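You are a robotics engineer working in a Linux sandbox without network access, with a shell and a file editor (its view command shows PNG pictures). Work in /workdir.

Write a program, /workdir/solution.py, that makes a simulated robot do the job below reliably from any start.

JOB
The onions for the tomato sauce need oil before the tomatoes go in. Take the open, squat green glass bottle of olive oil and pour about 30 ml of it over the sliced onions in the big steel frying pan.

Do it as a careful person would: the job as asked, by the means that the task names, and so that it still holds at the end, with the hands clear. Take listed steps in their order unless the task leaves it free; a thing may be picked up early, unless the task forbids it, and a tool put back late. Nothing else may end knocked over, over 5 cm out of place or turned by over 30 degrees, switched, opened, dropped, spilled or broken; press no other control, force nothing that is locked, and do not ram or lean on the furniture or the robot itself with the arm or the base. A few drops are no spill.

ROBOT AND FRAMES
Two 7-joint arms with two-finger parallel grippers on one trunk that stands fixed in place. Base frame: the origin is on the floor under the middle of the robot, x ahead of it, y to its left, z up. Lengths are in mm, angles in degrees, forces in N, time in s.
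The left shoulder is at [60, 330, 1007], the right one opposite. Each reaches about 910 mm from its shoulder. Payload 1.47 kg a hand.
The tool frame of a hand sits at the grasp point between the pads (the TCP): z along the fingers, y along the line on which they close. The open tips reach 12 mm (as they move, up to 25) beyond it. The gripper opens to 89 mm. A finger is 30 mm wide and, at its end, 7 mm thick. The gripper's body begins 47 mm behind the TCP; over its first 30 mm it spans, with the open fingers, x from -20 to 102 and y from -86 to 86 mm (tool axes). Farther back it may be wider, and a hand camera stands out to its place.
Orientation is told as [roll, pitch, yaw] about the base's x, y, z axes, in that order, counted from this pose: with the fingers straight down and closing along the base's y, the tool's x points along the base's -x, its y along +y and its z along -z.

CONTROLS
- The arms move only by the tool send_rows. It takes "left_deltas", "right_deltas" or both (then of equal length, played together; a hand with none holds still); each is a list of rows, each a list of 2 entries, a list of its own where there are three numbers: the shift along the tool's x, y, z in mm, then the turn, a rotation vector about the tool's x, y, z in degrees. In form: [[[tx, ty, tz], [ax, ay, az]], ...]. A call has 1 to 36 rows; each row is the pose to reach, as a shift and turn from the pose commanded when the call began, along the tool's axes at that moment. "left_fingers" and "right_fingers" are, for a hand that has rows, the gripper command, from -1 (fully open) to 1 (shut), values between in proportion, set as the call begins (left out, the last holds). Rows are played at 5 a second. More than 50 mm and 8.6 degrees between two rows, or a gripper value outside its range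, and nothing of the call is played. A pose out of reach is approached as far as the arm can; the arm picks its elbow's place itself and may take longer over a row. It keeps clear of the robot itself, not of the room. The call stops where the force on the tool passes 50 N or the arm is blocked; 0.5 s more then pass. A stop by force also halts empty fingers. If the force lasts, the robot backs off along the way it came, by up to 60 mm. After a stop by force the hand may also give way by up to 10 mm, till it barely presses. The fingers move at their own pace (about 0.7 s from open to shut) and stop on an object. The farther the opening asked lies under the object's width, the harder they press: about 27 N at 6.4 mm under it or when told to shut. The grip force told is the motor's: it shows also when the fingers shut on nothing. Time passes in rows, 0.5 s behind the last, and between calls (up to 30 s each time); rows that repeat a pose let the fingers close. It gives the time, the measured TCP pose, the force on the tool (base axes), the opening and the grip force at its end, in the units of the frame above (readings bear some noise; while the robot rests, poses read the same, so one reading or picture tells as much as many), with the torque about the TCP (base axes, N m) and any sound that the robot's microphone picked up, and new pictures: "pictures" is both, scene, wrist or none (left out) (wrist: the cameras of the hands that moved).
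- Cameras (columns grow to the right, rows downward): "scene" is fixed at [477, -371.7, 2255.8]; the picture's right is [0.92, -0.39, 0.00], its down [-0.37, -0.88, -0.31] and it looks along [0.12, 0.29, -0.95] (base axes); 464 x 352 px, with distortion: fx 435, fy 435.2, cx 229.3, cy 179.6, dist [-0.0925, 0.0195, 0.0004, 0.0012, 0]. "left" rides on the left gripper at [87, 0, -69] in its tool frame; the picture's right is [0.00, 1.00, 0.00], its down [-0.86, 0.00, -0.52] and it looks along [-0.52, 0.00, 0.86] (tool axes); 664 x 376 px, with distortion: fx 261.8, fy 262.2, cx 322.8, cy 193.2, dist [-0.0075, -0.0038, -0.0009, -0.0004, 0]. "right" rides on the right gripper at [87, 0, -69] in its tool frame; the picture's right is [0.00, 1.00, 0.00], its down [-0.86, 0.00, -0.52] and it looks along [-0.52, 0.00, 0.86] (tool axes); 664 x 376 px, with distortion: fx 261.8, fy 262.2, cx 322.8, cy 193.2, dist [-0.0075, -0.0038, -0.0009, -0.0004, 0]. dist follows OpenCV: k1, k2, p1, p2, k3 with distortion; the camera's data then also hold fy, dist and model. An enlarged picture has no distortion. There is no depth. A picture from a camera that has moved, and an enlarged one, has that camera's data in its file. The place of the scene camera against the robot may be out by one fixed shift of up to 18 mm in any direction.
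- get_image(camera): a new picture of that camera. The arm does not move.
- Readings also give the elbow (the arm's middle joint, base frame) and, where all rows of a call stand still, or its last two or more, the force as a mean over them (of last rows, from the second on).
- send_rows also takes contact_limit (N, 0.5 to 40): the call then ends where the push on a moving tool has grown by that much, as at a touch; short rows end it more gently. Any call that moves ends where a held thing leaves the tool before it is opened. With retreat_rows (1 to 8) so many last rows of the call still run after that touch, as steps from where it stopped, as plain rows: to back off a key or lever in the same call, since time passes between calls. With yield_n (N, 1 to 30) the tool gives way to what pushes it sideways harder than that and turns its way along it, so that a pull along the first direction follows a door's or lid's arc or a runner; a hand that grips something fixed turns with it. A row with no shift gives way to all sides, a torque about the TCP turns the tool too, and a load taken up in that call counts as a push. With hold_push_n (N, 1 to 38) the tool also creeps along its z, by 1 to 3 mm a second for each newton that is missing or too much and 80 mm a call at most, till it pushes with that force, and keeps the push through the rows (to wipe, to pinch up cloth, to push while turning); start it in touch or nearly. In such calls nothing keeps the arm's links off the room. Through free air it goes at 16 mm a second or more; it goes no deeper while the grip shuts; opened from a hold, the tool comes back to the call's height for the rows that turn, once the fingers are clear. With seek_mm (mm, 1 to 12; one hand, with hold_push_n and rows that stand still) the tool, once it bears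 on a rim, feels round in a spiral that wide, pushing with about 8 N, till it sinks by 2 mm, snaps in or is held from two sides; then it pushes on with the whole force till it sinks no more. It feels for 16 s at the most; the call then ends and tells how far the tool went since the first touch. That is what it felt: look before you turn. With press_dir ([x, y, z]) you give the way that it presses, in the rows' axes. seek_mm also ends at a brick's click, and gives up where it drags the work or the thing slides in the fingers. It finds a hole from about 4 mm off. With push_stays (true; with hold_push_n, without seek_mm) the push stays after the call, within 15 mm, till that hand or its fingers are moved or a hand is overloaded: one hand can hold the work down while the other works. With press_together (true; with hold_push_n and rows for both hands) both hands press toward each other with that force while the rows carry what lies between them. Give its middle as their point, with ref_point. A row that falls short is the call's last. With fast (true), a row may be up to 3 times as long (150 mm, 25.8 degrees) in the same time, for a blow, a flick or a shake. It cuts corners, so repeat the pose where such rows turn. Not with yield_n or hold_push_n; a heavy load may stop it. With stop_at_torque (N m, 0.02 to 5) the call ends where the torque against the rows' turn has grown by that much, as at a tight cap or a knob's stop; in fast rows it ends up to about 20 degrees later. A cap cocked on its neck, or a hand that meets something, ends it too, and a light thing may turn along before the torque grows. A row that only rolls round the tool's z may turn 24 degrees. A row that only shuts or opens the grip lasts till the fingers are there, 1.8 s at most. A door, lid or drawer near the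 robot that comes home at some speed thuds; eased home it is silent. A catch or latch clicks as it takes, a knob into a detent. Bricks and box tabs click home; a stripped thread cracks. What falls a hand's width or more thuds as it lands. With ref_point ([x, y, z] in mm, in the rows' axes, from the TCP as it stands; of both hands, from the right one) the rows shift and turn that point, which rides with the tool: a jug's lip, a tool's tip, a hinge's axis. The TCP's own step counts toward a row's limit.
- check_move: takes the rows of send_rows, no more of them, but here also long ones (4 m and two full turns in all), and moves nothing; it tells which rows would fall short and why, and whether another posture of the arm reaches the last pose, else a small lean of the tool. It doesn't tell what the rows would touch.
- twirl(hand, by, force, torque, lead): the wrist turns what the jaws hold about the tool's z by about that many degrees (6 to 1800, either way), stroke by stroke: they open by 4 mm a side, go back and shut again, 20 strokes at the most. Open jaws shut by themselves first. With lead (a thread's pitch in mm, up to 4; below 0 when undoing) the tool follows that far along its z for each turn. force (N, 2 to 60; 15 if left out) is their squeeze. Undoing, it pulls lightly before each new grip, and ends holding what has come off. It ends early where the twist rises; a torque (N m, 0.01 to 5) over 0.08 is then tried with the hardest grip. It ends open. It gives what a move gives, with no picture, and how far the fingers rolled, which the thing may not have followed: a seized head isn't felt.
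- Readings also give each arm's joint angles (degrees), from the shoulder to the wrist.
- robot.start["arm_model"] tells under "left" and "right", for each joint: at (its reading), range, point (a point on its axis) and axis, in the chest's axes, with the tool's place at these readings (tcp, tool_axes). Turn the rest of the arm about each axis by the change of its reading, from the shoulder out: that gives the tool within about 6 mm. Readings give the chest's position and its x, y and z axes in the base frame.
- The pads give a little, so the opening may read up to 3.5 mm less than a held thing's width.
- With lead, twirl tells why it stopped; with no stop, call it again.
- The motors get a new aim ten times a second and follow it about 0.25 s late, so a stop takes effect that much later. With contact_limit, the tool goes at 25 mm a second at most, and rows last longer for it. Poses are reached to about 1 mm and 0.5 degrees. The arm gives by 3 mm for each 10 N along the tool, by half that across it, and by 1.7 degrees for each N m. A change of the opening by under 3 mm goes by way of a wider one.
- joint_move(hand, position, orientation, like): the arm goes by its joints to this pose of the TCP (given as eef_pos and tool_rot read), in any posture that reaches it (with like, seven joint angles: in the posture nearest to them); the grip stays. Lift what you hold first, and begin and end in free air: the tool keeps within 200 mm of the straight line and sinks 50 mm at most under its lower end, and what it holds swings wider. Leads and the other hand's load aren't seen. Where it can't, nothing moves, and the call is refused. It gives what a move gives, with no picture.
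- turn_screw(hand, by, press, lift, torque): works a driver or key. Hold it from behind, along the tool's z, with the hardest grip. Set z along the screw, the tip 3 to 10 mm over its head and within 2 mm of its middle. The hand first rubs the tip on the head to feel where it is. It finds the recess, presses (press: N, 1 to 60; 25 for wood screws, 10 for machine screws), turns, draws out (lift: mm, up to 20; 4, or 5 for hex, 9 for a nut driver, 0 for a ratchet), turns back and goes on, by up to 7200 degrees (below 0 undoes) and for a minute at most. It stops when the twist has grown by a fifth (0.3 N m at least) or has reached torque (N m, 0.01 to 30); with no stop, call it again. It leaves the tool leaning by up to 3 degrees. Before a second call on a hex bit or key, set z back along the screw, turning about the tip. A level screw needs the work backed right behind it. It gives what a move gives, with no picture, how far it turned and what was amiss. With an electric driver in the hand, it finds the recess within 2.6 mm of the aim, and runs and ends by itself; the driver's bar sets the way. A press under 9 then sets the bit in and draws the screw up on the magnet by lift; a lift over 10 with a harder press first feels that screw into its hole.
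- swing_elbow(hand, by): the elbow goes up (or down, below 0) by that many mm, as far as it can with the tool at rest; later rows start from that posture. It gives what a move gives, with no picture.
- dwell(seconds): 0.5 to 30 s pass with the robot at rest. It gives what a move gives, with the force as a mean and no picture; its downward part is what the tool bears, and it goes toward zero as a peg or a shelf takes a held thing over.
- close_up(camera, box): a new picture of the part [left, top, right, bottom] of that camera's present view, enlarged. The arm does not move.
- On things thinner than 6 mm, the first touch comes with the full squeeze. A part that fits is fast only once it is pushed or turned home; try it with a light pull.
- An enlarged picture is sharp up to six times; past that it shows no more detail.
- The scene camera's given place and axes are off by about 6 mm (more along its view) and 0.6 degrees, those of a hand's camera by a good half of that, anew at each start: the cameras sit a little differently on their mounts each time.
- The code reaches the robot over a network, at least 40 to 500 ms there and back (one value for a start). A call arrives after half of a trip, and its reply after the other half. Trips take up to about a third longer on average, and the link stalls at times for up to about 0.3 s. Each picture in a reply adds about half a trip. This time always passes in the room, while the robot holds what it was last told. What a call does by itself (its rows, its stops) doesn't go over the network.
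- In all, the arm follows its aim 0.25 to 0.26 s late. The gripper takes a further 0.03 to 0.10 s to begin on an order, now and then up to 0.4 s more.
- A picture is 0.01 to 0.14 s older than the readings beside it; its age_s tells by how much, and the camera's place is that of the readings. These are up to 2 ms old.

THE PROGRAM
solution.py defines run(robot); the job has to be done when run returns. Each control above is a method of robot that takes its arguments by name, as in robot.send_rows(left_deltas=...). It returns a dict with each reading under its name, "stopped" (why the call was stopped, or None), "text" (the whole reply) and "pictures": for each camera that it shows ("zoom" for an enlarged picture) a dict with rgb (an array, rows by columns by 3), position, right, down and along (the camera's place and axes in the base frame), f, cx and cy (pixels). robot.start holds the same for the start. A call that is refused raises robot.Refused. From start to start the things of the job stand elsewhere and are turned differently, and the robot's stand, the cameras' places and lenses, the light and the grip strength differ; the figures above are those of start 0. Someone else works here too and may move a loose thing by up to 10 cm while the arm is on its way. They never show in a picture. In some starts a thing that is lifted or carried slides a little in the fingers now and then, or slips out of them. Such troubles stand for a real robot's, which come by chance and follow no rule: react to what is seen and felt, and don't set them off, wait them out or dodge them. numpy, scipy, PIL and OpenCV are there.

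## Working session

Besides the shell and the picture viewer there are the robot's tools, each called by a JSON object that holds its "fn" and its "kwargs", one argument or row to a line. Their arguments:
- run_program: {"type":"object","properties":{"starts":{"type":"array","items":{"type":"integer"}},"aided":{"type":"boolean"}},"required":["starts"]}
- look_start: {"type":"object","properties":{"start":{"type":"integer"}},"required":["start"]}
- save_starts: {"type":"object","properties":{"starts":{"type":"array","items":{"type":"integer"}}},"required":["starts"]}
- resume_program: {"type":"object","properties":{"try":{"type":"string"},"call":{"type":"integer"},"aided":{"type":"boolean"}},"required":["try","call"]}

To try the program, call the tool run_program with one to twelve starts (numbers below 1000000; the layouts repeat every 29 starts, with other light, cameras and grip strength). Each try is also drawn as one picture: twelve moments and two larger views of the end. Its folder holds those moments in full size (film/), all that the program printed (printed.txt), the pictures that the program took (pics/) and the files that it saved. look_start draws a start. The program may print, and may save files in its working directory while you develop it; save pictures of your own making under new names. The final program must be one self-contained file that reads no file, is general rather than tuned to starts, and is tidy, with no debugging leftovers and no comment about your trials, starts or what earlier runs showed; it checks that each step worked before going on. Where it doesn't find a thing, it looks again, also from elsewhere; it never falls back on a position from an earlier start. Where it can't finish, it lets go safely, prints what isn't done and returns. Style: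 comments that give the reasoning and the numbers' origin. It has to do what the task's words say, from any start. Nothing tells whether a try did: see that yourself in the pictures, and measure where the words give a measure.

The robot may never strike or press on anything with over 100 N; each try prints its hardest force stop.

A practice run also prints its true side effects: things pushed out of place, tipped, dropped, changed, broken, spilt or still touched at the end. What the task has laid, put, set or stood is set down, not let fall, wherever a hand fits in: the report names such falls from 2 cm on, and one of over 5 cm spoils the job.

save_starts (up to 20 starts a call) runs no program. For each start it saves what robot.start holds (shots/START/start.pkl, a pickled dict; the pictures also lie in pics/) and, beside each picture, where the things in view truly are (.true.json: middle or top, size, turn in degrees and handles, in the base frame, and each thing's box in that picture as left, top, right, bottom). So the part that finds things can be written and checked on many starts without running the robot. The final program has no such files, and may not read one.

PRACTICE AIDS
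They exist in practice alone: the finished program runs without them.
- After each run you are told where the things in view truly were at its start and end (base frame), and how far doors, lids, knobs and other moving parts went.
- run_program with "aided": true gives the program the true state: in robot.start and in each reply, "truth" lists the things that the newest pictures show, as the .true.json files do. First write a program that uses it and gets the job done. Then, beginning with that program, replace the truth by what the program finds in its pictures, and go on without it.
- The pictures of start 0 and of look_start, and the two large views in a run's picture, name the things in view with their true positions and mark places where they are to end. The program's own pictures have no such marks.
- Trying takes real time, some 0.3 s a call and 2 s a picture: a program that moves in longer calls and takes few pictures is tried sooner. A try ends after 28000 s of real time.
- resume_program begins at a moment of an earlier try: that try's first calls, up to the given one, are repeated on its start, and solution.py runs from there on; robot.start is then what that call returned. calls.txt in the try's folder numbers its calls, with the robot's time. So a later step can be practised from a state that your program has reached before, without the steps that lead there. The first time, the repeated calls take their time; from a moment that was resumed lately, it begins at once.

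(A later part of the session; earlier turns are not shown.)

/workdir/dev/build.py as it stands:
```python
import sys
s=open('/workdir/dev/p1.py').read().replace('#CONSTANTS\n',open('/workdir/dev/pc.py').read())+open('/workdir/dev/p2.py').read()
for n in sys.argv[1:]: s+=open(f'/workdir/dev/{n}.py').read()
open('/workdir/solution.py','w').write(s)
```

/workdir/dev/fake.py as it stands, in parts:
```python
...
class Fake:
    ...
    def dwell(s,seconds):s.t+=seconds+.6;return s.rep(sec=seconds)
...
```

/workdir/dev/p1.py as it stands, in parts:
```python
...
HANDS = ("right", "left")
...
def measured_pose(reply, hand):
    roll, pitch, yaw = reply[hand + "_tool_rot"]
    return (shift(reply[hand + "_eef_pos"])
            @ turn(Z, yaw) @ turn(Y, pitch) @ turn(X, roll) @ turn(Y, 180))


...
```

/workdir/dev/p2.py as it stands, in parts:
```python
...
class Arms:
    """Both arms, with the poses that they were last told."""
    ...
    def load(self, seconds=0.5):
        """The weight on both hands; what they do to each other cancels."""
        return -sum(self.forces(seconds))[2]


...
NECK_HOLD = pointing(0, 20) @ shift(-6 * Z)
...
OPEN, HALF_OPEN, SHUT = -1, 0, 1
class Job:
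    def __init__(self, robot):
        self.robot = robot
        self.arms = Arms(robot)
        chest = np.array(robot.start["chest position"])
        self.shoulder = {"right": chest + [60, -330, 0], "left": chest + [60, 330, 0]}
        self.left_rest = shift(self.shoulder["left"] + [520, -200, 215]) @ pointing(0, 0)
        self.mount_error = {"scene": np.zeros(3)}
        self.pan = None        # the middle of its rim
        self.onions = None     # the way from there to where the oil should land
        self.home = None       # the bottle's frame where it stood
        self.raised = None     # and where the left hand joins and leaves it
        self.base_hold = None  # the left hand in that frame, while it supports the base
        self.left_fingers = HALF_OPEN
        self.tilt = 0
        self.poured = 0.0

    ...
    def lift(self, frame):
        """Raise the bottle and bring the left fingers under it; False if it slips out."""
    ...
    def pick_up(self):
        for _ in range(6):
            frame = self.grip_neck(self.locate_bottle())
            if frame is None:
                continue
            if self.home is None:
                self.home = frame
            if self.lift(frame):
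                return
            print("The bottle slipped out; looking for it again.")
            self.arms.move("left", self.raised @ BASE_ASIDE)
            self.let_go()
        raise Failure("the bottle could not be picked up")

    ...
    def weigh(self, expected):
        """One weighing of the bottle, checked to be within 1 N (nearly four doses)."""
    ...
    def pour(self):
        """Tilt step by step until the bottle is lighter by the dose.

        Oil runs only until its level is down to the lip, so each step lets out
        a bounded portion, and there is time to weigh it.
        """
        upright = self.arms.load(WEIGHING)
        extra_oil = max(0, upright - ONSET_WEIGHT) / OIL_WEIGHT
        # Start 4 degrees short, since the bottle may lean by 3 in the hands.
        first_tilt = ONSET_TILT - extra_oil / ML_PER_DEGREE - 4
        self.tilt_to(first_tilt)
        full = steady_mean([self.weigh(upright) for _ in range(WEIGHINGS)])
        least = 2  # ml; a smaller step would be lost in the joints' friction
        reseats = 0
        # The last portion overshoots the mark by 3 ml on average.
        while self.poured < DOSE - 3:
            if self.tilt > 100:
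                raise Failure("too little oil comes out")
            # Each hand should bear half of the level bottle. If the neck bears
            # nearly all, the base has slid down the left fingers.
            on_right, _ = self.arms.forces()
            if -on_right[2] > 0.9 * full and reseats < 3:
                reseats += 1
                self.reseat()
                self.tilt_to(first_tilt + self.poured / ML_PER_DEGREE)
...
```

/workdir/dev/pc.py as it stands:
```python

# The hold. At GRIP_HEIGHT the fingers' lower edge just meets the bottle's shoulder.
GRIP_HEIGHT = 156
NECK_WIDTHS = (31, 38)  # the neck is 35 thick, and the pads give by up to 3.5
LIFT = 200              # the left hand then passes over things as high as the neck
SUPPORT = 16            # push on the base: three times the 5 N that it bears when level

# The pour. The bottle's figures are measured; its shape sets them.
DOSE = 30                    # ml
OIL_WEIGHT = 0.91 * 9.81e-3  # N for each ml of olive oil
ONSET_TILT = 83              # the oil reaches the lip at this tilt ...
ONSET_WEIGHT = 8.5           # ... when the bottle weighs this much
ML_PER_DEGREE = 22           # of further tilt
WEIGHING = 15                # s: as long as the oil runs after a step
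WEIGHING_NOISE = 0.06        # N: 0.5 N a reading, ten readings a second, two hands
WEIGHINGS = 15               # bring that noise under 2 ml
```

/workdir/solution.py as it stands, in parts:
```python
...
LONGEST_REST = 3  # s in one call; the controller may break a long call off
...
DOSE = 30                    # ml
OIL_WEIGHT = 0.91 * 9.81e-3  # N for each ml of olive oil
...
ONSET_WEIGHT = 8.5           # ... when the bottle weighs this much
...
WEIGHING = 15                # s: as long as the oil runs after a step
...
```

{"fn": "run_program", "kwargs": {
  "starts": [1189,204,1305,1412,1598,1717,2468,3579,14680,25791,360360,987654]
}}

```text
start 1189: the program ran to its end; ended at 1186 s after 366 calls; force stops 0; side effects: none; picture: runs/031_start1189/film.png
truly, at the start (base frame, mm): olive oil bottle middle [668.0, -318.0, 1065.0], turned 175.0 degrees; frying pan middle [710.0, 211.0, 1033.0], turned 32.0 degrees; onion slice middle [474.0, 135.0, 1002.0], turned -130.0 degrees; onion slice middle [491.0, 85.0, 997.0], turned -128.0 degrees; tuna can middle [564.0, -557.0, 1103.0], turned 152.0 degrees; peeled tomato middle [451.0, -122.0, 1052.0]; onion slice middle [504.0, 80.0, 999.0], turned 179.0 degrees; onion slice middle [479.0, 176.0, 997.0], turned -158.0 degrees; parmesan chunk middle [467.0, -445.0, 1013.0], turned 166.0 degrees; onion slice middle [496.0, 145.0, 993.0], turned 61.0 degrees; onion slice middle [517.0, 75.0, 993.0], turned 134.0 degrees; peeled tomato middle [504.0, -114.0, 1039.0]; peeled tomato middle [450.0, -145.0, 1025.0]; onion slice middle [553.0, 71.0, 997.0], turned -85.0 degrees; onion slice middle [550.0, 49.0, 993.0], turned 128.0 degrees; onion slice middle [558.0, 129.0, 993.0], turned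 11.0 degrees
truly, at the end (base frame, mm): olive oil bottle middle [667.0, -319.0, 1065.0], turned 176.0 degrees; frying pan middle [710.0, 211.0, 1033.0], turned 32.0 degrees; onion slice middle [582.0, 118.0, 993.0], turned -37.0 degrees; onion slice middle [558.0, 129.0, 993.0], turned 11.0 degrees; onion slice middle [607.0, 171.0, 993.0], turned 163.0 degrees; onion slice middle [553.0, 71.0, 997.0], turned -85.0 degrees; onion slice middle [607.0, 78.0, 993.0], turned -7.0 degrees; onion slice middle [544.0, 198.0, 993.0], turned 137.0 degrees; onion slice middle [503.0, 80.0, 999.0], turned 178.0 degrees; onion slice middle [517.0, 75.0, 993.0], turned 134.0 degrees; onion slice middle [496.0, 145.0, 993.0], turned 61.0 degrees; onion slice middle [550.0, 49.0, 993.0], turned 128.0 degrees; onion slice middle [589.0, 29.0, 999.0], turned -24.0 degrees; onion slice middle [618.0, 218.0, 993.0], turned -138.0 degrees; onion slice middle [474.0, 135.0, 1002.0], turned -130.0 degrees; onion slice middle [491.0, 85.0, 997.0], turned -129.0 degrees
Poured about 28 ml of oil.

start 204: the program ran to its end; ended at 1060 s after 351 calls; force stops 0; side effects: none; picture: runs/031_start204/film.png
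truly, at the start (base frame, mm): olive oil bottle middle [718.0, -268.0, 1065.0], turned 175.0 degrees; frying pan middle [760.0, 261.0, 1033.0], turned 32.0 degrees; peeled tomato middle [499.0, -75.0, 1051.0]; onion slice middle [524.0, 185.0, 1002.0], turned -130.0 degrees; onion slice middle [554.0, 130.0, 999.0], turned 179.0 degrees; peeled tomato middle [497.0, -97.0, 1024.0]; onion slice middle [546.0, 195.0, 993.0], turned 61.0 degrees; onion slice middle [567.0, 125.0, 993.0], turned 134.0 degrees; peeled tomato middle [551.0, -66.0, 1038.0]; tuna can middle [614.0, -507.0, 1103.0], turned 152.0 degrees; peeled tomato middle [473.0, -146.0, 1025.0]; parmesan chunk middle [517.0, -396.0, 1013.0], turned 166.0 degrees; onion slice middle [600.0, 99.0, 993.0], turned 128.0 degrees; onion slice middle [603.0, 121.0, 997.0], turned -85.0 degrees; peeled tomato middle [518.0, -168.0, 1039.0]; onion slice middle [608.0, 179.0, 993.0], turned 11.0 degrees
truly, at the end (base frame, mm): olive oil bottle middle [716.0, -269.0, 1065.0], turned -175.0 degrees; frying pan middle [760.0, 261.0, 1033.0], turned 32.0 degrees; onion slice middle [553.0, 130.0, 999.0], turned 178.0 degrees; onion slice middle [603.0, 121.0, 997.0], turned -85.0 degrees; onion slice middle [541.0, 135.0, 997.0], turned -129.0 degrees; onion slice middle [567.0, 125.0, 993.0], turned 134.0 degrees; onion slice middle [600.0, 99.0, 993.0], turned 128.0 degrees; onion slice middle [608.0, 179.0, 993.0], turned 11.0 degrees; onion slice middle [524.0, 185.0, 1002.0], turned -130.0 degrees; onion slice middle [639.0, 79.0, 999.0], turned -24.0 degrees; onion slice middle [632.0, 168.0, 993.0], turned -37.0 degrees; onion slice middle [546.0, 195.0, 993.0], turned 61.0 degrees; onion slice middle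 [657.0, 128.0, 993.0], turned -7.0 degrees; onion slice middle [648.0, 63.0, 993.0], turned -93.0 degrees; onion slice middle [529.0, 226.0, 997.0], turned -158.0 degrees; onion slice middle [657.0, 221.0, 993.0], turned 163.0 degrees
Poured about 29 ml of oil.

start 1305: the program ran to its end; ended at 317 s after 125 calls; force stops 0; side effects: none; picture: runs/031_start1305/film.png
truly, at the start (base frame, mm): olive oil bottle middle [668.0, -318.0, 1065.0], turned 175.0 degrees; frying pan middle [710.0, 211.0, 1033.0], turned 32.0 degrees; onion slice middle [474.0, 135.0, 1002.0], turned -130.0 degrees; onion slice middle [491.0, 85.0, 997.0], turned -128.0 degrees; onion slice middle [479.0, 176.0, 997.0], turned -158.0 degrees; onion slice middle [504.0, 80.0, 999.0], turned 179.0 degrees; peeled tomato middle [451.0, -122.0, 1052.0]; onion slice middle [496.0, 145.0, 993.0], turned 61.0 degrees; tuna can middle [564.0, -557.0, 1103.0], turned 152.0 degrees; onion slice middle [517.0, 75.0, 993.0], turned 134.0 degrees; parmesan chunk middle [467.0, -445.0, 1013.0], turned 166.0 degrees; peeled tomato middle [504.0, -114.0, 1039.0]; onion slice middle [553.0, 71.0, 997.0], turned -85.0 degrees; onion slice middle [550.0, 49.0, 993.0], turned 128.0 degrees; peeled tomato middle [450.0, -145.0, 1025.0]; onion slice middle [544.0, 198.0, 993.0], turned 137.0 degrees
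truly, at the end (base frame, mm): olive oil bottle middle [662.0, -320.0, 1065.0], turned 180.0 degrees; frying pan middle [710.0, 211.0, 1033.0], turned 32.0 degrees; onion slice middle [583.0, 119.0, 996.0], turned -41.0 degrees; onion slice middle [558.0, 129.0, 993.0], turned 11.0 degrees; onion slice middle [553.0, 71.0, 997.0], turned -85.0 degrees; onion slice middle [607.0, 171.0, 993.0], turned 163.0 degrees; onion slice middle [607.0, 78.0, 993.0], turned -7.0 degrees; onion slice middle [504.0, 80.0, 999.0], turned 179.0 degrees; onion slice middle [544.0, 198.0, 993.0], turned 137.0 degrees; onion slice middle [517.0, 75.0, 993.0], turned 134.0 degrees; onion slice middle [496.0, 145.0, 993.0], turned 61.0 degrees; onion slice middle [550.0, 49.0, 993.0], turned 128.0 degrees; onion slice middle [589.0, 29.0, 999.0], turned -24.0 degrees; onion slice middle [474.0, 135.0, 1002.0], turned -130.0 degrees; onion slice middle [491.0, 85.0, 997.0], turned -128.0 degrees; onion slice middle [618.0, 218.0, 993.0], turned -138.0 degrees
The pouring isn't done: the hands don't feel the bottle's weight.
Poured about 0 ml of oil.

start 1412: the program ran to its end; ended at 1598 s after 502 calls; force stops 0; side effects: none; picture: runs/031_start1412/film.png
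truly, at the start (base frame, mm): olive oil bottle middle [668.0, -268.0, 1065.0], turned 175.0 degrees; frying pan middle [710.0, 261.0, 1033.0], turned 32.0 degrees; peeled tomato middle [449.0, -74.0, 1051.0]; onion slice middle [491.0, 136.0, 997.0], turned -128.0 degrees; peeled tomato middle [447.0, -97.0, 1024.0]; onion slice middle [504.0, 131.0, 999.0], turned 179.0 degrees; peeled tomato middle [501.0, -66.0, 1038.0]; onion slice middle [474.0, 185.0, 1002.0], turned -130.0 degrees; onion slice middle [517.0, 126.0, 993.0], turned 134.0 degrees; onion slice middle [479.0, 226.0, 997.0], turned -158.0 degrees; peeled tomato middle [424.0, -146.0, 1025.0]; onion slice middle [496.0, 195.0, 993.0], turned 61.0 degrees; tuna can middle [564.0, -506.0, 1103.0], turned 152.0 degrees; onion slice middle [550.0, 99.0, 993.0], turned 128.0 degrees; onion slice middle [553.0, 121.0, 997.0], turned -85.0 degrees; peeled tomato middle [543.0, -82.0, 1032.0]
truly, at the end (base frame, mm): olive oil bottle middle [668.0, -268.0, 1065.0], turned 177.0 degrees; frying pan middle [710.0, 261.0, 1033.0], turned 32.0 degrees; onion slice middle [553.0, 121.0, 997.0], turned -85.0 degrees; onion slice middle [589.0, 79.0, 999.0], turned -24.0 degrees; onion slice middle [582.0, 168.0, 993.0], turned -37.0 degrees; onion slice middle [607.0, 128.0, 993.0], turned -7.0 degrees; onion slice middle [550.0, 99.0, 993.0], turned 128.0 degrees; onion slice middle [558.0, 179.0, 993.0], turned 11.0 degrees; onion slice middle [503.0, 130.0, 999.0], turned 177.0 degrees; onion slice middle [517.0, 126.0, 993.0], turned 134.0 degrees; onion slice middle [598.0, 63.0, 993.0], turned -93.0 degrees; onion slice middle [491.0, 136.0, 997.0], turned -129.0 degrees; onion slice middle [607.0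, 221.0, 993.0], turned 163.0 degrees; onion slice middle [662.0, 79.0, 993.0], turned -138.0 degrees; onion slice middle [474.0, 185.0, 1002.0], turned -130.0 degrees; onion slice middle [496.0, 195.0, 993.0], turned 61.0 degrees
Poured about 29 ml of oil.

start 1598: the program ran to its end; ended at 1402 s after 454 calls; force stops 0; side effects: none; picture: runs/031_start1598/film.png
truly, at the start (base frame, mm): olive oil bottle middle [668.0, -318.0, 1065.0], turned 175.0 degrees; frying pan middle [710.0, 212.0, 1033.0], turned 32.0 degrees; onion slice middle [474.0, 135.0, 1002.0], turned -130.0 degrees; onion slice middle [491.0, 86.0, 997.0], turned -128.0 degrees; onion slice middle [504.0, 81.0, 999.0], turned 179.0 degrees; peeled tomato middle [451.0, -122.0, 1052.0]; onion slice middle [479.0, 176.0, 997.0], turned -158.0 degrees; onion slice middle [496.0, 145.0, 993.0], turned 61.0 degrees; onion slice middle [517.0, 76.0, 993.0], turned 134.0 degrees; tuna can middle [564.0, -556.0, 1103.0], turned 152.0 degrees; peeled tomato middle [504.0, -114.0, 1039.0]; peeled tomato middle [450.0, -145.0, 1025.0]; onion slice middle [553.0, 71.0, 997.0], turned -85.0 degrees; parmesan chunk middle [467.0, -445.0, 1013.0], turned 166.0 degrees; onion slice middle [550.0, 49.0, 993.0], turned 128.0 degrees; onion slice middle [558.0, 129.0, 993.0], turned 11.0 degrees
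truly, at the end (base frame, mm): olive oil bottle middle [667.0, -320.0, 1065.0], turned -180.0 degrees; frying pan middle [710.0, 212.0, 1033.0], turned 32.0 degrees; onion slice middle [582.0, 118.0, 993.0], turned -37.0 degrees; onion slice middle [558.0, 129.0, 993.0], turned 11.0 degrees; onion slice middle [607.0, 171.0, 993.0], turned 163.0 degrees; onion slice middle [553.0, 71.0, 997.0], turned -85.0 degrees; onion slice middle [607.0, 78.0, 993.0], turned -7.0 degrees; onion slice middle [502.0, 80.0, 999.0], turned 177.0 degrees; onion slice middle [544.0, 199.0, 993.0], turned 137.0 degrees; onion slice middle [517.0, 76.0, 993.0], turned 134.0 degrees; onion slice middle [496.0, 145.0, 993.0], turned 61.0 degrees; onion slice middle [550.0, 49.0, 993.0], turned 128.0 degrees; onion slice middle [589.0, 29.0, 999.0], turned -24.0 degrees; onion slice middle [474.0, 135.0, 1002.0], turned -130.0 degrees; onion slice middle [618.0, 218.0, 993.0], turned -138.0 degrees; onion slice middle [491.0, 86.0, 997.0], turned -130.0 degrees
Poured about 28 ml of oil.

start 1717: the program ran to its end; ended at 2260 s after 622 calls; force stops 0; side effects: none; picture: runs/031_start1717/film.png
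truly, at the start (base frame, mm): olive oil bottle middle [718.0, -268.0, 1065.0], turned 175.0 degrees; frying pan middle [760.0, 261.0, 1033.0], turned 32.0 degrees; onion slice middle [524.0, 185.0, 1002.0], turned -130.0 degrees; onion slice middle [529.0, 226.0, 997.0], turned -158.0 degrees; onion slice middle [541.0, 135.0, 997.0], turned -128.0 degrees; onion slice middle [554.0, 130.0, 999.0], turned 179.0 degrees; onion slice middle [546.0, 195.0, 993.0], turned 61.0 degrees; onion slice middle [567.0, 125.0, 993.0], turned 134.0 degrees; peeled tomato middle [499.0, -75.0, 1051.0]; onion slice middle [603.0, 121.0, 997.0], turned -85.0 degrees; onion slice middle [594.0, 248.0, 993.0], turned 137.0 degrees; onion slice middle [600.0, 99.0, 993.0], turned 128.0 degrees; onion slice middle [608.0, 179.0, 993.0], turned 11.0 degrees; peeled tomato middle [551.0, -66.0, 1038.0]; onion slice middle [595.0, 292.0, 993.0], turned -42.0 degrees; peeled tomato middle [497.0, -97.0, 1024.0]
truly, at the end (base frame, mm): olive oil bottle middle [717.0, -270.0, 1065.0], turned 178.0 degrees; frying pan middle [760.0, 261.0, 1033.0], turned 32.0 degrees; onion slice middle [553.0, 130.0, 999.0], turned 178.0 degrees; onion slice middle [603.0, 121.0, 997.0], turned -85.0 degrees; onion slice middle [541.0, 135.0, 997.0], turned -129.0 degrees; onion slice middle [567.0, 125.0, 993.0], turned 134.0 degrees; onion slice middle [600.0, 99.0, 993.0], turned 128.0 degrees; onion slice middle [608.0, 179.0, 993.0], turned 11.0 degrees; onion slice middle [639.0, 79.0, 999.0], turned -24.0 degrees; onion slice middle [524.0, 185.0, 1002.0], turned -130.0 degrees; onion slice middle [632.0, 168.0, 993.0], turned -36.0 degrees; onion slice middle [546.0, 195.0, 993.0], turned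 61.0 degrees; onion slice middle [657.0, 128.0, 993.0], turned -7.0 degrees; onion slice middle [648.0, 63.0, 993.0], turned -93.0 degrees; onion slice middle [529.0, 226.0, 997.0], turned -158.0 degrees; onion slice middle [657.0, 221.0, 993.0], turned 163.0 degrees
Poured about 27 ml of oil.

start 2468: the program ran to its end; ended at 1934 s after 603 calls; force stops 0; side effects: none; picture: runs/031_start2468/film.png
truly, at the start (base frame, mm): olive oil bottle middle [668.0, -318.0, 1065.0], turned 175.0 degrees; frying pan middle [710.0, 211.0, 1033.0], turned 32.0 degrees; onion slice middle [474.0, 135.0, 1002.0], turned -130.0 degrees; onion slice middle [479.0, 176.0, 997.0], turned -158.0 degrees; onion slice middle [491.0, 85.0, 997.0], turned -128.0 degrees; onion slice middle [504.0, 80.0, 999.0], turned 179.0 degrees; onion slice middle [496.0, 145.0, 993.0], turned 61.0 degrees; peeled tomato middle [451.0, -122.0, 1052.0]; onion slice middle [517.0, 75.0, 993.0], turned 134.0 degrees; onion slice middle [553.0, 71.0, 997.0], turned -85.0 degrees; onion slice middle [550.0, 49.0, 993.0], turned 128.0 degrees; onion slice middle [544.0, 198.0, 993.0], turned 137.0 degrees; onion slice middle [558.0, 129.0, 993.0], turned 11.0 degrees; peeled tomato middle [504.0, -114.0, 1039.0]; tuna can middle [564.0, -557.0, 1103.0], turned 152.0 degrees; peeled tomato middle [450.0, -145.0, 1025.0]
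truly, at the end (base frame, mm): olive oil bottle middle [666.0, -320.0, 1065.0], turned 176.0 degrees; frying pan middle [710.0, 211.0, 1033.0], turned 32.0 degrees; onion slice middle [582.0, 118.0, 993.0], turned -37.0 degrees; onion slice middle [558.0, 129.0, 993.0], turned 11.0 degrees; onion slice middle [607.0, 171.0, 993.0], turned 163.0 degrees; onion slice middle [553.0, 71.0, 997.0], turned -85.0 degrees; onion slice middle [607.0, 78.0, 993.0], turned -7.0 degrees; onion slice middle [502.0, 80.0, 999.0], turned 177.0 degrees; onion slice middle [544.0, 198.0, 993.0], turned 137.0 degrees; onion slice middle [517.0, 75.0, 993.0], turned 134.0 degrees; onion slice middle [550.0, 49.0, 993.0], turned 128.0 degrees; onion slice middle [589.0, 29.0, 999.0], turned -24.0 degrees; onion slice middle [496.0, 145.0, 993.0], turned 61.0 degrees; onion slice middle [474.0, 135.0, 1002.0], turned -130.0 degrees; onion slice middle [618.0, 218.0, 993.0], turned -138.0 degrees; onion slice middle [491.0, 85.0, 997.0], turned -130.0 degrees
Poured about 29 ml of oil.

start 3579: the program ran to its end; ended at 1118 s after 335 calls; force stops 0; side effects: none; picture: runs/031_start3579/film.png
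truly, at the start (base frame, mm): olive oil bottle middle [668.0, -268.0, 1065.0], turned 175.0 degrees; frying pan middle [710.0, 261.0, 1033.0], turned 32.0 degrees; tuna can middle [564.0, -507.0, 1103.0], turned 152.0 degrees; onion slice middle [474.0, 185.0, 1002.0], turned -130.0 degrees; peeled tomato middle [449.0, -75.0, 1051.0]; onion slice middle [491.0, 135.0, 997.0], turned -128.0 degrees; onion slice middle [504.0, 130.0, 999.0], turned 179.0 degrees; onion slice middle [479.0, 226.0, 997.0], turned -158.0 degrees; onion slice middle [496.0, 195.0, 993.0], turned 61.0 degrees; parmesan chunk middle [467.0, -396.0, 1013.0], turned 166.0 degrees; onion slice middle [517.0, 125.0, 993.0], turned 134.0 degrees; peeled tomato middle [501.0, -66.0, 1038.0]; peeled tomato middle [447.0, -97.0, 1024.0]; onion slice middle [553.0, 121.0, 997.0], turned -85.0 degrees; onion slice middle [550.0, 99.0, 993.0], turned 128.0 degrees; whole tomato can middle [567.0, -509.0, 1011.0], turned 152.0 degrees
truly, at the end (base frame, mm): olive oil bottle middle [670.0, -267.0, 1065.0], turned 175.0 degrees; frying pan middle [710.0, 261.0, 1033.0], turned 32.0 degrees; onion slice middle [553.0, 121.0, 997.0], turned -85.0 degrees; onion slice middle [589.0, 79.0, 999.0], turned -24.0 degrees; onion slice middle [607.0, 128.0, 993.0], turned -7.0 degrees; onion slice middle [582.0, 168.0, 993.0], turned -37.0 degrees; onion slice middle [558.0, 179.0, 993.0], turned 11.0 degrees; onion slice middle [550.0, 99.0, 993.0], turned 128.0 degrees; onion slice middle [503.0, 130.0, 999.0], turned 178.0 degrees; onion slice middle [517.0, 125.0, 993.0], turned 134.0 degrees; onion slice middle [598.0, 63.0, 993.0], turned -93.0 degrees; onion slice middle [607.0, 221.0, 993.0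], turned 163.0 degrees; onion slice middle [491.0, 135.0, 997.0], turned -129.0 degrees; onion slice middle [662.0, 78.0, 993.0], turned -138.0 degrees; onion slice middle [684.0, 143.0, 993.0], turned -21.0 degrees; onion slice middle [496.0, 195.0, 993.0], turned 61.0 degrees
Poured about 28 ml of oil.

start 14680: the program ran to its end; ended at 2352 s after 682 calls; force stops 0; side effects: none; picture: runs/031_start14680/film.png
truly, at the start (base frame, mm): olive oil bottle middle [718.0, -268.0, 1065.0], turned 175.0 degrees; frying pan middle [760.0, 262.0, 1033.0], turned 32.0 degrees; onion slice middle [524.0, 185.0, 1002.0], turned -130.0 degrees; onion slice middle [529.0, 226.0, 997.0], turned -158.0 degrees; onion slice middle [541.0, 136.0, 997.0], turned -128.0 degrees; onion slice middle [554.0, 131.0, 999.0], turned 179.0 degrees; onion slice middle [546.0, 195.0, 993.0], turned 61.0 degrees; onion slice middle [567.0, 126.0, 993.0], turned 134.0 degrees; peeled tomato middle [499.0, -74.0, 1051.0]; onion slice middle [594.0, 249.0, 993.0], turned 137.0 degrees; onion slice middle [603.0, 121.0, 997.0], turned -85.0 degrees; onion slice middle [600.0, 99.0, 993.0], turned 128.0 degrees; onion slice middle [608.0, 179.0, 993.0], turned 11.0 degrees; peeled tomato middle [551.0, -66.0, 1038.0]; onion slice middle [595.0, 292.0, 993.0], turned -42.0 degrees; tuna can middle [614.0, -506.0, 1103.0], turned 152.0 degrees
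truly, at the end (base frame, mm): olive oil bottle middle [714.0, -269.0, 1065.0], turned 173.0 degrees; frying pan middle [760.0, 262.0, 1033.0], turned 32.0 degrees; onion slice middle [552.0, 130.0, 999.0], turned 177.0 degrees; onion slice middle [603.0, 121.0, 997.0], turned -85.0 degrees; onion slice middle [567.0, 126.0, 993.0], turned 134.0 degrees; onion slice middle [541.0, 136.0, 997.0], turned -130.0 degrees; onion slice middle [600.0, 99.0, 993.0], turned 128.0 degrees; onion slice middle [608.0, 179.0, 993.0], turned 11.0 degrees; onion slice middle [639.0, 79.0, 999.0], turned -24.0 degrees; onion slice middle [524.0, 185.0, 1002.0], turned -130.0 degrees; onion slice middle [632.0, 168.0, 993.0], turned -37.0 degrees; onion slice middle [546.0, 195.0, 993.0], turned 61.0 degrees; onion slice middle [657.0, 128.0, 993.0], turned -7.0 degrees; onion slice middle [648.0, 63.0, 993.0], turned -93.0 degrees; onion slice middle [529.0, 226.0, 997.0], turned -159.0 degrees; onion slice middle [657.0, 222.0, 993.0], turned 163.0 degrees
The bottle slipped out; looking for it again.
Poured about 30 ml of oil.

start 25791: the program ran to its end; ended at 1546 s after 460 calls; force stops 0; side effects: none; picture: runs/031_start25791/film.png
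truly, at the start (base frame, mm): olive oil bottle middle [718.0, -268.0, 1065.0], turned 175.0 degrees; frying pan middle [760.0, 261.0, 1033.0], turned 32.0 degrees; peeled tomato middle [499.0, -75.0, 1051.0]; peeled tomato middle [497.0, -97.0, 1024.0]; onion slice middle [541.0, 135.0, 997.0], turned -128.0 degrees; onion slice middle [524.0, 185.0, 1002.0], turned -130.0 degrees; onion slice middle [554.0, 130.0, 999.0], turned 179.0 degrees; peeled tomato middle [551.0, -66.0, 1038.0]; peeled tomato middle [473.0, -146.0, 1025.0]; onion slice middle [529.0, 226.0, 997.0], turned -158.0 degrees; onion slice middle [567.0, 125.0, 993.0], turned 134.0 degrees; onion slice middle [546.0, 195.0, 993.0], turned 61.0 degrees; peeled tomato middle [518.0, -168.0, 1039.0]; onion slice middle [600.0, 99.0, 993.0], turned 128.0 degrees; onion slice middle [603.0, 121.0, 997.0], turned -85.0 degrees; peeled tomato middle [593.0, -82.0, 1032.0]
truly, at the end (base frame, mm): olive oil bottle middle [712.0, -271.0, 1065.0], turned 163.0 degrees; frying pan middle [760.0, 261.0, 1033.0], turned 32.0 degrees; onion slice middle [552.0, 130.0, 999.0], turned 177.0 degrees; onion slice middle [603.0, 121.0, 997.0], turned -85.0 degrees; onion slice middle [541.0, 135.0, 997.0], turned -130.0 degrees; onion slice middle [567.0, 125.0, 993.0], turned 134.0 degrees; onion slice middle [600.0, 99.0, 993.0], turned 128.0 degrees; onion slice middle [608.0, 179.0, 993.0], turned 11.0 degrees; onion slice middle [524.0, 185.0, 1002.0], turned -130.0 degrees; onion slice middle [639.0, 79.0, 999.0], turned -24.0 degrees; onion slice middle [632.0, 168.0, 993.0], turned -37.0 degrees; onion slice middle [546.0, 195.0, 993.0], turned 61.0 degrees; onion slice middle [657.0, 128.0, 993.0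], turned -7.0 degrees; onion slice middle [648.0, 63.0, 993.0], turned -93.0 degrees; onion slice middle [529.0, 226.0, 997.0], turned -159.0 degrees; onion slice middle [657.0, 221.0, 993.0], turned 163.0 degrees
Poured about 27 ml of oil.

start 360360: the program ran to its end; ended at 2183 s after 658 calls; force stops 0; side effects: none; picture: runs/031_start360360/film.png
truly, at the start (base frame, mm): olive oil bottle middle [718.0, -268.0, 1065.0], turned 175.0 degrees; frying pan middle [760.0, 262.0, 1033.0], turned 32.0 degrees; peeled tomato middle [499.0, -74.0, 1051.0]; onion slice middle [524.0, 185.0, 1002.0], turned -130.0 degrees; onion slice middle [541.0, 136.0, 997.0], turned -128.0 degrees; onion slice middle [554.0, 131.0, 999.0], turned 179.0 degrees; onion slice middle [529.0, 226.0, 997.0], turned -158.0 degrees; onion slice middle [546.0, 195.0, 993.0], turned 61.0 degrees; peeled tomato middle [497.0, -97.0, 1024.0]; onion slice middle [567.0, 126.0, 993.0], turned 134.0 degrees; peeled tomato middle [551.0, -66.0, 1038.0]; tuna can middle [614.0, -506.0, 1103.0], turned 152.0 degrees; parmesan chunk middle [517.0, -395.0, 1013.0], turned 166.0 degrees; peeled tomato middle [474.0, -146.0, 1025.0]; onion slice middle [600.0, 99.0, 993.0], turned 128.0 degrees; onion slice middle [603.0, 121.0, 997.0], turned -85.0 degrees
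truly, at the end (base frame, mm): olive oil bottle middle [708.0, -272.0, 1065.0], turned 172.0 degrees; frying pan middle [760.0, 262.0, 1033.0], turned 32.0 degrees; onion slice middle [552.0, 130.0, 999.0], turned 177.0 degrees; onion slice middle [603.0, 121.0, 997.0], turned -85.0 degrees; onion slice middle [567.0, 126.0, 993.0], turned 134.0 degrees; onion slice middle [541.0, 136.0, 997.0], turned -130.0 degrees; onion slice middle [600.0, 99.0, 993.0], turned 128.0 degrees; onion slice middle [608.0, 180.0, 993.0], turned 11.0 degrees; onion slice middle [524.0, 185.0, 1002.0], turned -130.0 degrees; onion slice middle [639.0, 79.0, 999.0], turned -24.0 degrees; onion slice middle [632.0, 168.0, 993.0], turned -37.0 degrees; onion slice middle [546.0, 195.0, 993.0], turned 61.0 degrees; onion slice middle [657.0, 128.0, 993.0], turned -7.0 degrees; onion slice middle [648.0, 63.0, 993.0], turned -93.0 degrees; onion slice middle [529.0, 226.0, 997.0], turned -159.0 degrees; onion slice middle [657.0, 222.0, 993.0], turned 163.0 degrees
Poured about 30 ml of oil.

start 987654: the program ran to its end; ended at 2144 s after 650 calls; force stops 0; side effects: none; picture: runs/031_start987654/film.png
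truly, at the start (base frame, mm): olive oil bottle middle [718.0, -268.0, 1065.0], turned 175.0 degrees; frying pan middle [760.0, 262.0, 1033.0], turned 32.0 degrees; onion slice middle [524.0, 185.0, 1002.0], turned -130.0 degrees; onion slice middle [541.0, 136.0, 997.0], turned -128.0 degrees; onion slice middle [529.0, 226.0, 997.0], turned -158.0 degrees; onion slice middle [554.0, 131.0, 999.0], turned 179.0 degrees; onion slice middle [546.0, 195.0, 993.0], turned 61.0 degrees; peeled tomato middle [499.0, -74.0, 1051.0]; onion slice middle [567.0, 126.0, 993.0], turned 134.0 degrees; onion slice middle [603.0, 121.0, 997.0], turned -85.0 degrees; onion slice middle [600.0, 99.0, 993.0], turned 128.0 degrees; peeled tomato middle [551.0, -66.0, 1038.0]; onion slice middle [608.0, 179.0, 993.0], turned 11.0 degrees; peeled tomato middle [497.0, -97.0, 1024.0]; onion slice middle [594.0, 249.0, 993.0], turned 137.0 degrees; onion slice middle [633.0, 169.0, 996.0], turned -41.0 degrees
truly, at the end (base frame, mm): olive oil bottle middle [713.0, -268.0, 1065.0], turned 177.0 degrees; frying pan middle [760.0, 262.0, 1033.0], turned 32.0 degrees; onion slice middle [552.0, 131.0, 999.0], turned 177.0 degrees; onion slice middle [603.0, 121.0, 997.0], turned -85.0 degrees; onion slice middle [567.0, 126.0, 993.0], turned 134.0 degrees; onion slice middle [541.0, 136.0, 997.0], turned -130.0 degrees; onion slice middle [600.0, 99.0, 993.0], turned 128.0 degrees; onion slice middle [608.0, 179.0, 993.0], turned 11.0 degrees; onion slice middle [639.0, 79.0, 999.0], turned -24.0 degrees; onion slice middle [632.0, 168.0, 993.0], turned -37.0 degrees; onion slice middle [524.0, 185.0, 1002.0], turned -130.0 degrees; onion slice middle [546.0, 195.0, 993.0], turned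 61.0 degrees; onion slice middle [657.0, 128.0, 993.0], turned -7.0 degrees; onion slice middle [648.0, 63.0, 993.0], turned -93.0 degrees; onion slice middle [529.0, 226.0, 997.0], turned -158.0 degrees; onion slice middle [657.0, 222.0, 993.0], turned 163.0 degrees
Poured about 28 ml of oil.
```

```bash
cd /workdir; cat runs/031_start1305/calls.txt | awk '{printf "%s:%s%s ", $1,$2,substr($4,1,1)}'; echo; cd dev; python pud.py right ../runs/031_start* | tr '\n' ' '
```

```text
1:2.6s 2:6.4s 3:6.6g 4:12.3s 5:14.6s 6:16.9s 7:19.8s 8:23.9s 9:24.1g 10:27.7s 11:27.9g 12:30.6s 13:30.8g 14:35.2s 15:37.7s 16:40.9s 17:45.3s 18:46.7s 19:49.2s 20:51.5s 21:54.8s 22:56.1s 23:57.4d 24:58.7s 25:59.9d 26:61.2s 27:62.4d 28:70.2s 29:70.4g 30:74.2d 31:78.0d 32:81.7d 33:85.3d 34:89.0d 35:92.6s 36:93.8d 37:95.2s 38:96.4d 39:97.7s 40:98.9d 41:102.5s 42:103.7d 43:106.8s 44:108.0d 45:111.1s 46:112.3d 47:116.0d 48:119.7d 49:123.4d 50:127.0d 51:130.7d 52:132.8s 53:134.2s 54:135.4d 55:139.2d 56:142.8d 57:146.5d 58:150.3d 59:154.0d 60:156.1s 61:157.5s 62:158.7d 63:160.0s 64:161.2d 65:164.9d 66:168.6d 67:172.3d 68:176.0d 69:179.7d 70:181.8s 71:183.1s 72:184.3d 73:188.0d 74:191.7d 75:195.4d 76:199.1d 77:202.8d 78:204.9s 79:206.3s 80:207.5d 81:211.1d 82:214.8d 83:218.6d 84:222.2d 85:225.9d 86:228.1s 87:229.4s 88:230.6d 89:234.3d 90:238.0d 91:241.7d 92:245.3d 93:249.1d 94:250.9s 95:252.3s 96:253.5d 97:256.6s 98:257.8d 99:260.9s 100:262.1d 101:263.4s 102:264.7d 103:267.8s 104:269.0d 105:272.1s 106:273.3d 107:274.6s 108:275.8d 109:283.1s 110:287.1s 111:288.8s 112:290.8s 113:292.1s 114:296.3s 115:299.9s 116:301.1d 117:302.4s 118:303.6d 119:304.9s 120:306.1d 121:308.8s 122:310.5s 123:313.6s 124:316.3s 125:316.5g 
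start1189 85cm2 ['28'] start1305 34cm2 ['0'] start1412 95cm2 ['29'] start14680 96cm2 ['30'] start1598 99cm2 ['28'] start1717 100cm2 ['27'] start204 100cm2 ['29'] start2468 115cm2 ['29'] start25791 92cm2 ['27'] start3579 106cm2 ['28'] start360360 111cm2 ['30'] start987654 112cm2 ['28'] 
```

View /workdir/dev/m.png

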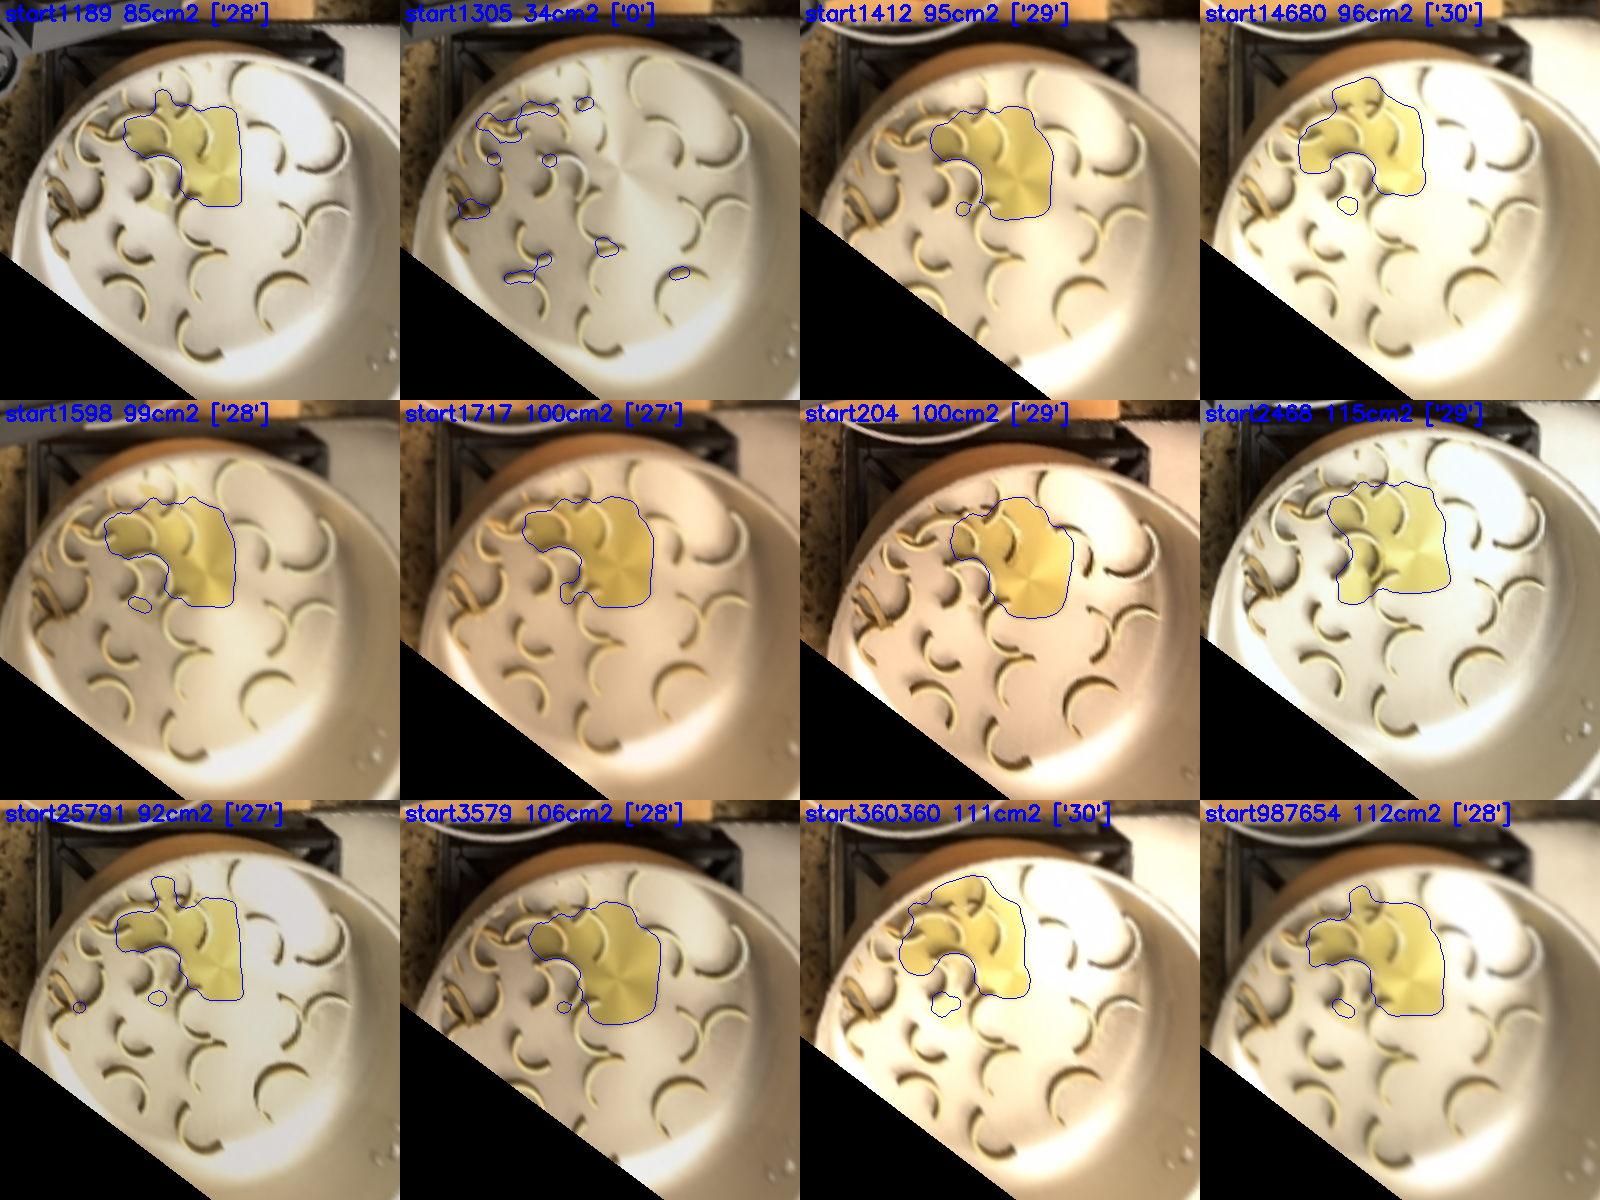

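```bash
cd /workdir/dev; cat > e9.py <<'EOF'


def run(robot):
    def pr(tag, L):
        print(tag, L['time'], L['stopped'], *[f"{h} {L[h+'_eef_pos']} F{L.get(h+'_mean force', L[h+'_contact_force'])} T{L[h+'_torque']} w{L[h+'_width']} g{L[h+'_grasp_force']}" for h in HANDS], 'sum', np.round(sum(np.array(L.get(h+'_mean force', L[h+'_contact_force'])) for h in HANDS),2))
        for t in L.get('truth',[]):
            if 'oil bottle' in t['name']:
                P = measured_pose(L, 'right') @ inv(NECK_HOLD)
                print('  tilt',t['tilt'],t['centre'],'rel',(inv(P) @ np.r_[t['centre'], 1])[:3].round(1))
    pr('start', robot.start)
    pr('dwell', robot.dwell(seconds=2))
EOF
python build.py e9
```

```text
(no output)
```

{"fn": "resume_program", "kwargs": {
  "try": "031_start1305",
  "call": 30,
  "aided": true
}}

```text
start 1305: the program ran to its end; ended at 77 s after 1 calls; force stops 0; side effects: none; picture: runs/032_start1305/film.png
truly, at the start (base frame, mm): olive oil bottle middle [668.0, -318.0, 1065.0], turned 175.0 degrees; frying pan middle [710.0, 211.0, 1033.0], turned 32.0 degrees; onion slice middle [474.0, 135.0, 1002.0], turned -130.0 degrees; onion slice middle [491.0, 85.0, 997.0], turned -128.0 degrees; onion slice middle [479.0, 176.0, 997.0], turned -158.0 degrees; onion slice middle [504.0, 80.0, 999.0], turned 179.0 degrees; peeled tomato middle [451.0, -122.0, 1052.0]; onion slice middle [496.0, 145.0, 993.0], turned 61.0 degrees; tuna can middle [564.0, -557.0, 1103.0], turned 152.0 degrees; onion slice middle [517.0, 75.0, 993.0], turned 134.0 degrees; parmesan chunk middle [467.0, -445.0, 1013.0], turned 166.0 degrees; peeled tomato middle [504.0, -114.0, 1039.0]; onion slice middle [553.0, 71.0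, 997.0], turned -85.0 degrees; onion slice middle [550.0, 49.0, 993.0], turned 128.0 degrees; peeled tomato middle [450.0, -145.0, 1025.0]; onion slice middle [544.0, 198.0, 993.0], turned 137.0 degrees
truly, at the end (base frame, mm): olive oil bottle middle [573.0, 139.0, 1243.0], turned -145.0 degrees; frying pan middle [710.0, 211.0, 1033.0], turned 32.0 degrees; onion slice middle [558.0, 129.0, 993.0], turned 11.0 degrees; onion slice middle [583.0, 119.0, 996.0], turned -41.0 degrees; onion slice middle [607.0, 171.0, 993.0], turned 163.0 degrees; onion slice middle [544.0, 198.0, 993.0], turned 137.0 degrees; onion slice middle [553.0, 71.0, 997.0], turned -85.0 degrees; onion slice middle [496.0, 145.0, 993.0], turned 61.0 degrees; onion slice middle [504.0, 80.0, 999.0], turned 179.0 degrees; onion slice middle [517.0, 75.0, 993.0], turned 134.0 degrees; onion slice middle [474.0, 135.0, 1002.0], turned -130.0 degrees; onion slice middle [607.0, 78.0, 993.0], turned -7.0 degrees; onion slice middle [479.0, 176.0, 997.0], turned -158.0 degrees; onion slice middle [491.0, 85.0, 997.0], turned -128.0 degrees; onion slice middle [550.0, 49.0, 993.0], turned 128.0 degrees; onion slice middle [618.0, 218.0, 993.0], turned -138.0 degrees
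start 74.2 None right [571.2, 137.4, 1315.3] F[-1.18, 0.74, 6.68] T[-0.04, 0.02, 0.11] w34.5 g27.9 left [561.6, 140.5, 1142.8] F[1.05, -0.56, -9.19] T[0.13, 0.36, -0.1] w43.5 g0.5 sum [-0.13  0.18 -2.51]
  tilt 1 [573.0, 139.0, 1243.0] rel [ -4.4   0.4 -70.3]
dwell 76.9 None right [571.2, 137.4, 1315.3] F[-1.11, 0.73, 6.8] T[0.04, -0.01, -0.12] w34.5 g28.1 left [561.6, 140.5, 1142.8] F[1.05, -0.76, -8.96] T[0.11, 0.36, 0.06] w43.5 g0.9 sum [-0.06 -0.03 -2.16]
  tilt 1 [573.0, 139.0, 1243.0] rel [ -4.4   0.4 -70.3]
```

{"fn": "resume_program", "kwargs": {
  "try": "031_start1305",
  "call": 47,
  "aided": true
}}

```text
start 1305: the program ran to its end; ended at 118 s after 1 calls; force stops 0; side effects: oil bottle tipped; picture: runs/033_start1305/film.png
truly, at the start (base frame, mm): olive oil bottle middle [668.0, -318.0, 1065.0], turned 175.0 degrees; frying pan middle [710.0, 211.0, 1033.0], turned 32.0 degrees; onion slice middle [474.0, 135.0, 1002.0], turned -130.0 degrees; onion slice middle [491.0, 85.0, 997.0], turned -128.0 degrees; onion slice middle [479.0, 176.0, 997.0], turned -158.0 degrees; onion slice middle [504.0, 80.0, 999.0], turned 179.0 degrees; peeled tomato middle [451.0, -122.0, 1052.0]; onion slice middle [496.0, 145.0, 993.0], turned 61.0 degrees; tuna can middle [564.0, -557.0, 1103.0], turned 152.0 degrees; onion slice middle [517.0, 75.0, 993.0], turned 134.0 degrees; parmesan chunk middle [467.0, -445.0, 1013.0], turned 166.0 degrees; peeled tomato middle [504.0, -114.0, 1039.0]; onion slice middle [553.0, 71.0, 997.0], turned -85.0 degrees; onion slice middle [550.0, 49.0, 993.0], turned 128.0 degrees; peeled tomato middle [450.0, -145.0, 1025.0]; onion slice middle [544.0, 198.0, 993.0], turned 137.0 degrees
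truly, at the end (base frame, mm): olive oil bottle middle [537.0, 173.0, 1167.0], turned -134.0 degrees; frying pan middle [710.0, 211.0, 1033.0], turned 32.0 degrees; onion slice middle [479.0, 176.0, 997.0], turned -158.0 degrees; onion slice middle [583.0, 119.0, 996.0], turned -41.0 degrees; onion slice middle [545.0, 242.0, 993.0], turned -42.0 degrees; onion slice middle [544.0, 198.0, 993.0], turned 137.0 degrees; onion slice middle [474.0, 135.0, 1002.0], turned -130.0 degrees; onion slice middle [496.0, 145.0, 993.0], turned 61.0 degrees; onion slice middle [558.0, 129.0, 993.0], turned 11.0 degrees; onion slice middle [607.0, 171.0, 993.0], turned 163.0 degrees; onion slice middle [618.0, 218.0, 993.0], turned -138.0 degrees; onion slice middle [662.0, 28.0, 993.0], turned -138.0 degrees; onion slice middle [608.0, 289.0, 993.0], turned 137.0 degrees; onion slice middle [702.0, 180.0, 993.0], turned 11.0 degrees; onion slice middle [738.0, 163.0, 993.0], turned -100.0 degrees; onion slice middle [688.0, 244.0, 993.0], turned -146.0 degrees
start 115.0 None right [587.8, 124.1, 1181.6] F[8.62, -8.32, -0.94] T[0.0, -0.12, -0.07] w34.5 g27.9 left [458.8, 236.0, 1157.5] F[-8.75, 8.5, -7.57] T[0.06, 0.28, 0.19] w43.5 g0.1 sum [-0.13  0.18 -8.51]
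  tilt 79 [537.0, 173.0, 1167.0] rel [ -5.  -0. -70.]
dwell 117.7 None right [587.8, 124.1, 1181.6] F[8.8, -8.3, -0.94] T[-0.03, -0.09, -0.08] w34.5 g27.7 left [458.8, 236.0, 1157.5] F[-8.65, 8.39, -7.64] T[0.08, 0.25, 0.26] w43.5 g0.0 sum [ 0.15  0.09 -8.58]
  tilt 79 [537.0, 173.0, 1167.0] rel [ -5.  -0. -70.]
```

```bash
cd /workdir/dev; cp p2.py p2_031.py; python - <<'EOF'
s=open('p2.py').read()
def sub(old,new):
    global s
    assert s.count(old)==1,old
    s=s.replace(old,new)
sub('''        self.left_fingers = HALF_OPEN
''','''        self.weight = None     # of the bottle, roughly
        self.left_fingers = HALF_OPEN
''')
sub('''            if self.lift(frame):
                return
''','''            if self.lift(frame):
                # Weighed before the left hand touches it, which can falsify the reading.
                self.weight = self.arms.load(LONGEST_REST)
                return
''')
sub('''        upright = self.arms.load(WEIGHING)
        extra_oil = max(0, upright - ONSET_WEIGHT) / OIL_WEIGHT
''','''        extra_oil = max(0, self.weight - ONSET_WEIGHT) / OIL_WEIGHT
''')
sub("self.weigh(upright)","self.weigh(self.weight)")
sub('''        # The last portion overshoots the mark by 3 ml on average.
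        while self.poured < DOSE - 3:
''','''        # Oil breaks loose in portions of about 5 ml, so stop half of one short.
        while self.poured < DOSE - 2.5:
''')
open('p2.py','w').write(s)
EOF
python build.py; python fake.py "[[668,-318,980]]"; grep -n upright ../solution.py; cp ../solution.py final_034.py
cat > e11.py <<'EOF'


def run(robot):
    a=Arms(robot)
    for k in range(3): print(a.load(3),a.reply['right_mean force'],a.reply['left_mean force'])
EOF
python build.py e11
```

```text
Poured about 29 ml of oil.
[668, -318, 980] true 29.5 t 1608 ik 0.0
205:    """The middle of the upright bottle's base, or None."""
403:        raise Failure("no upright oil bottle is to be seen")
```

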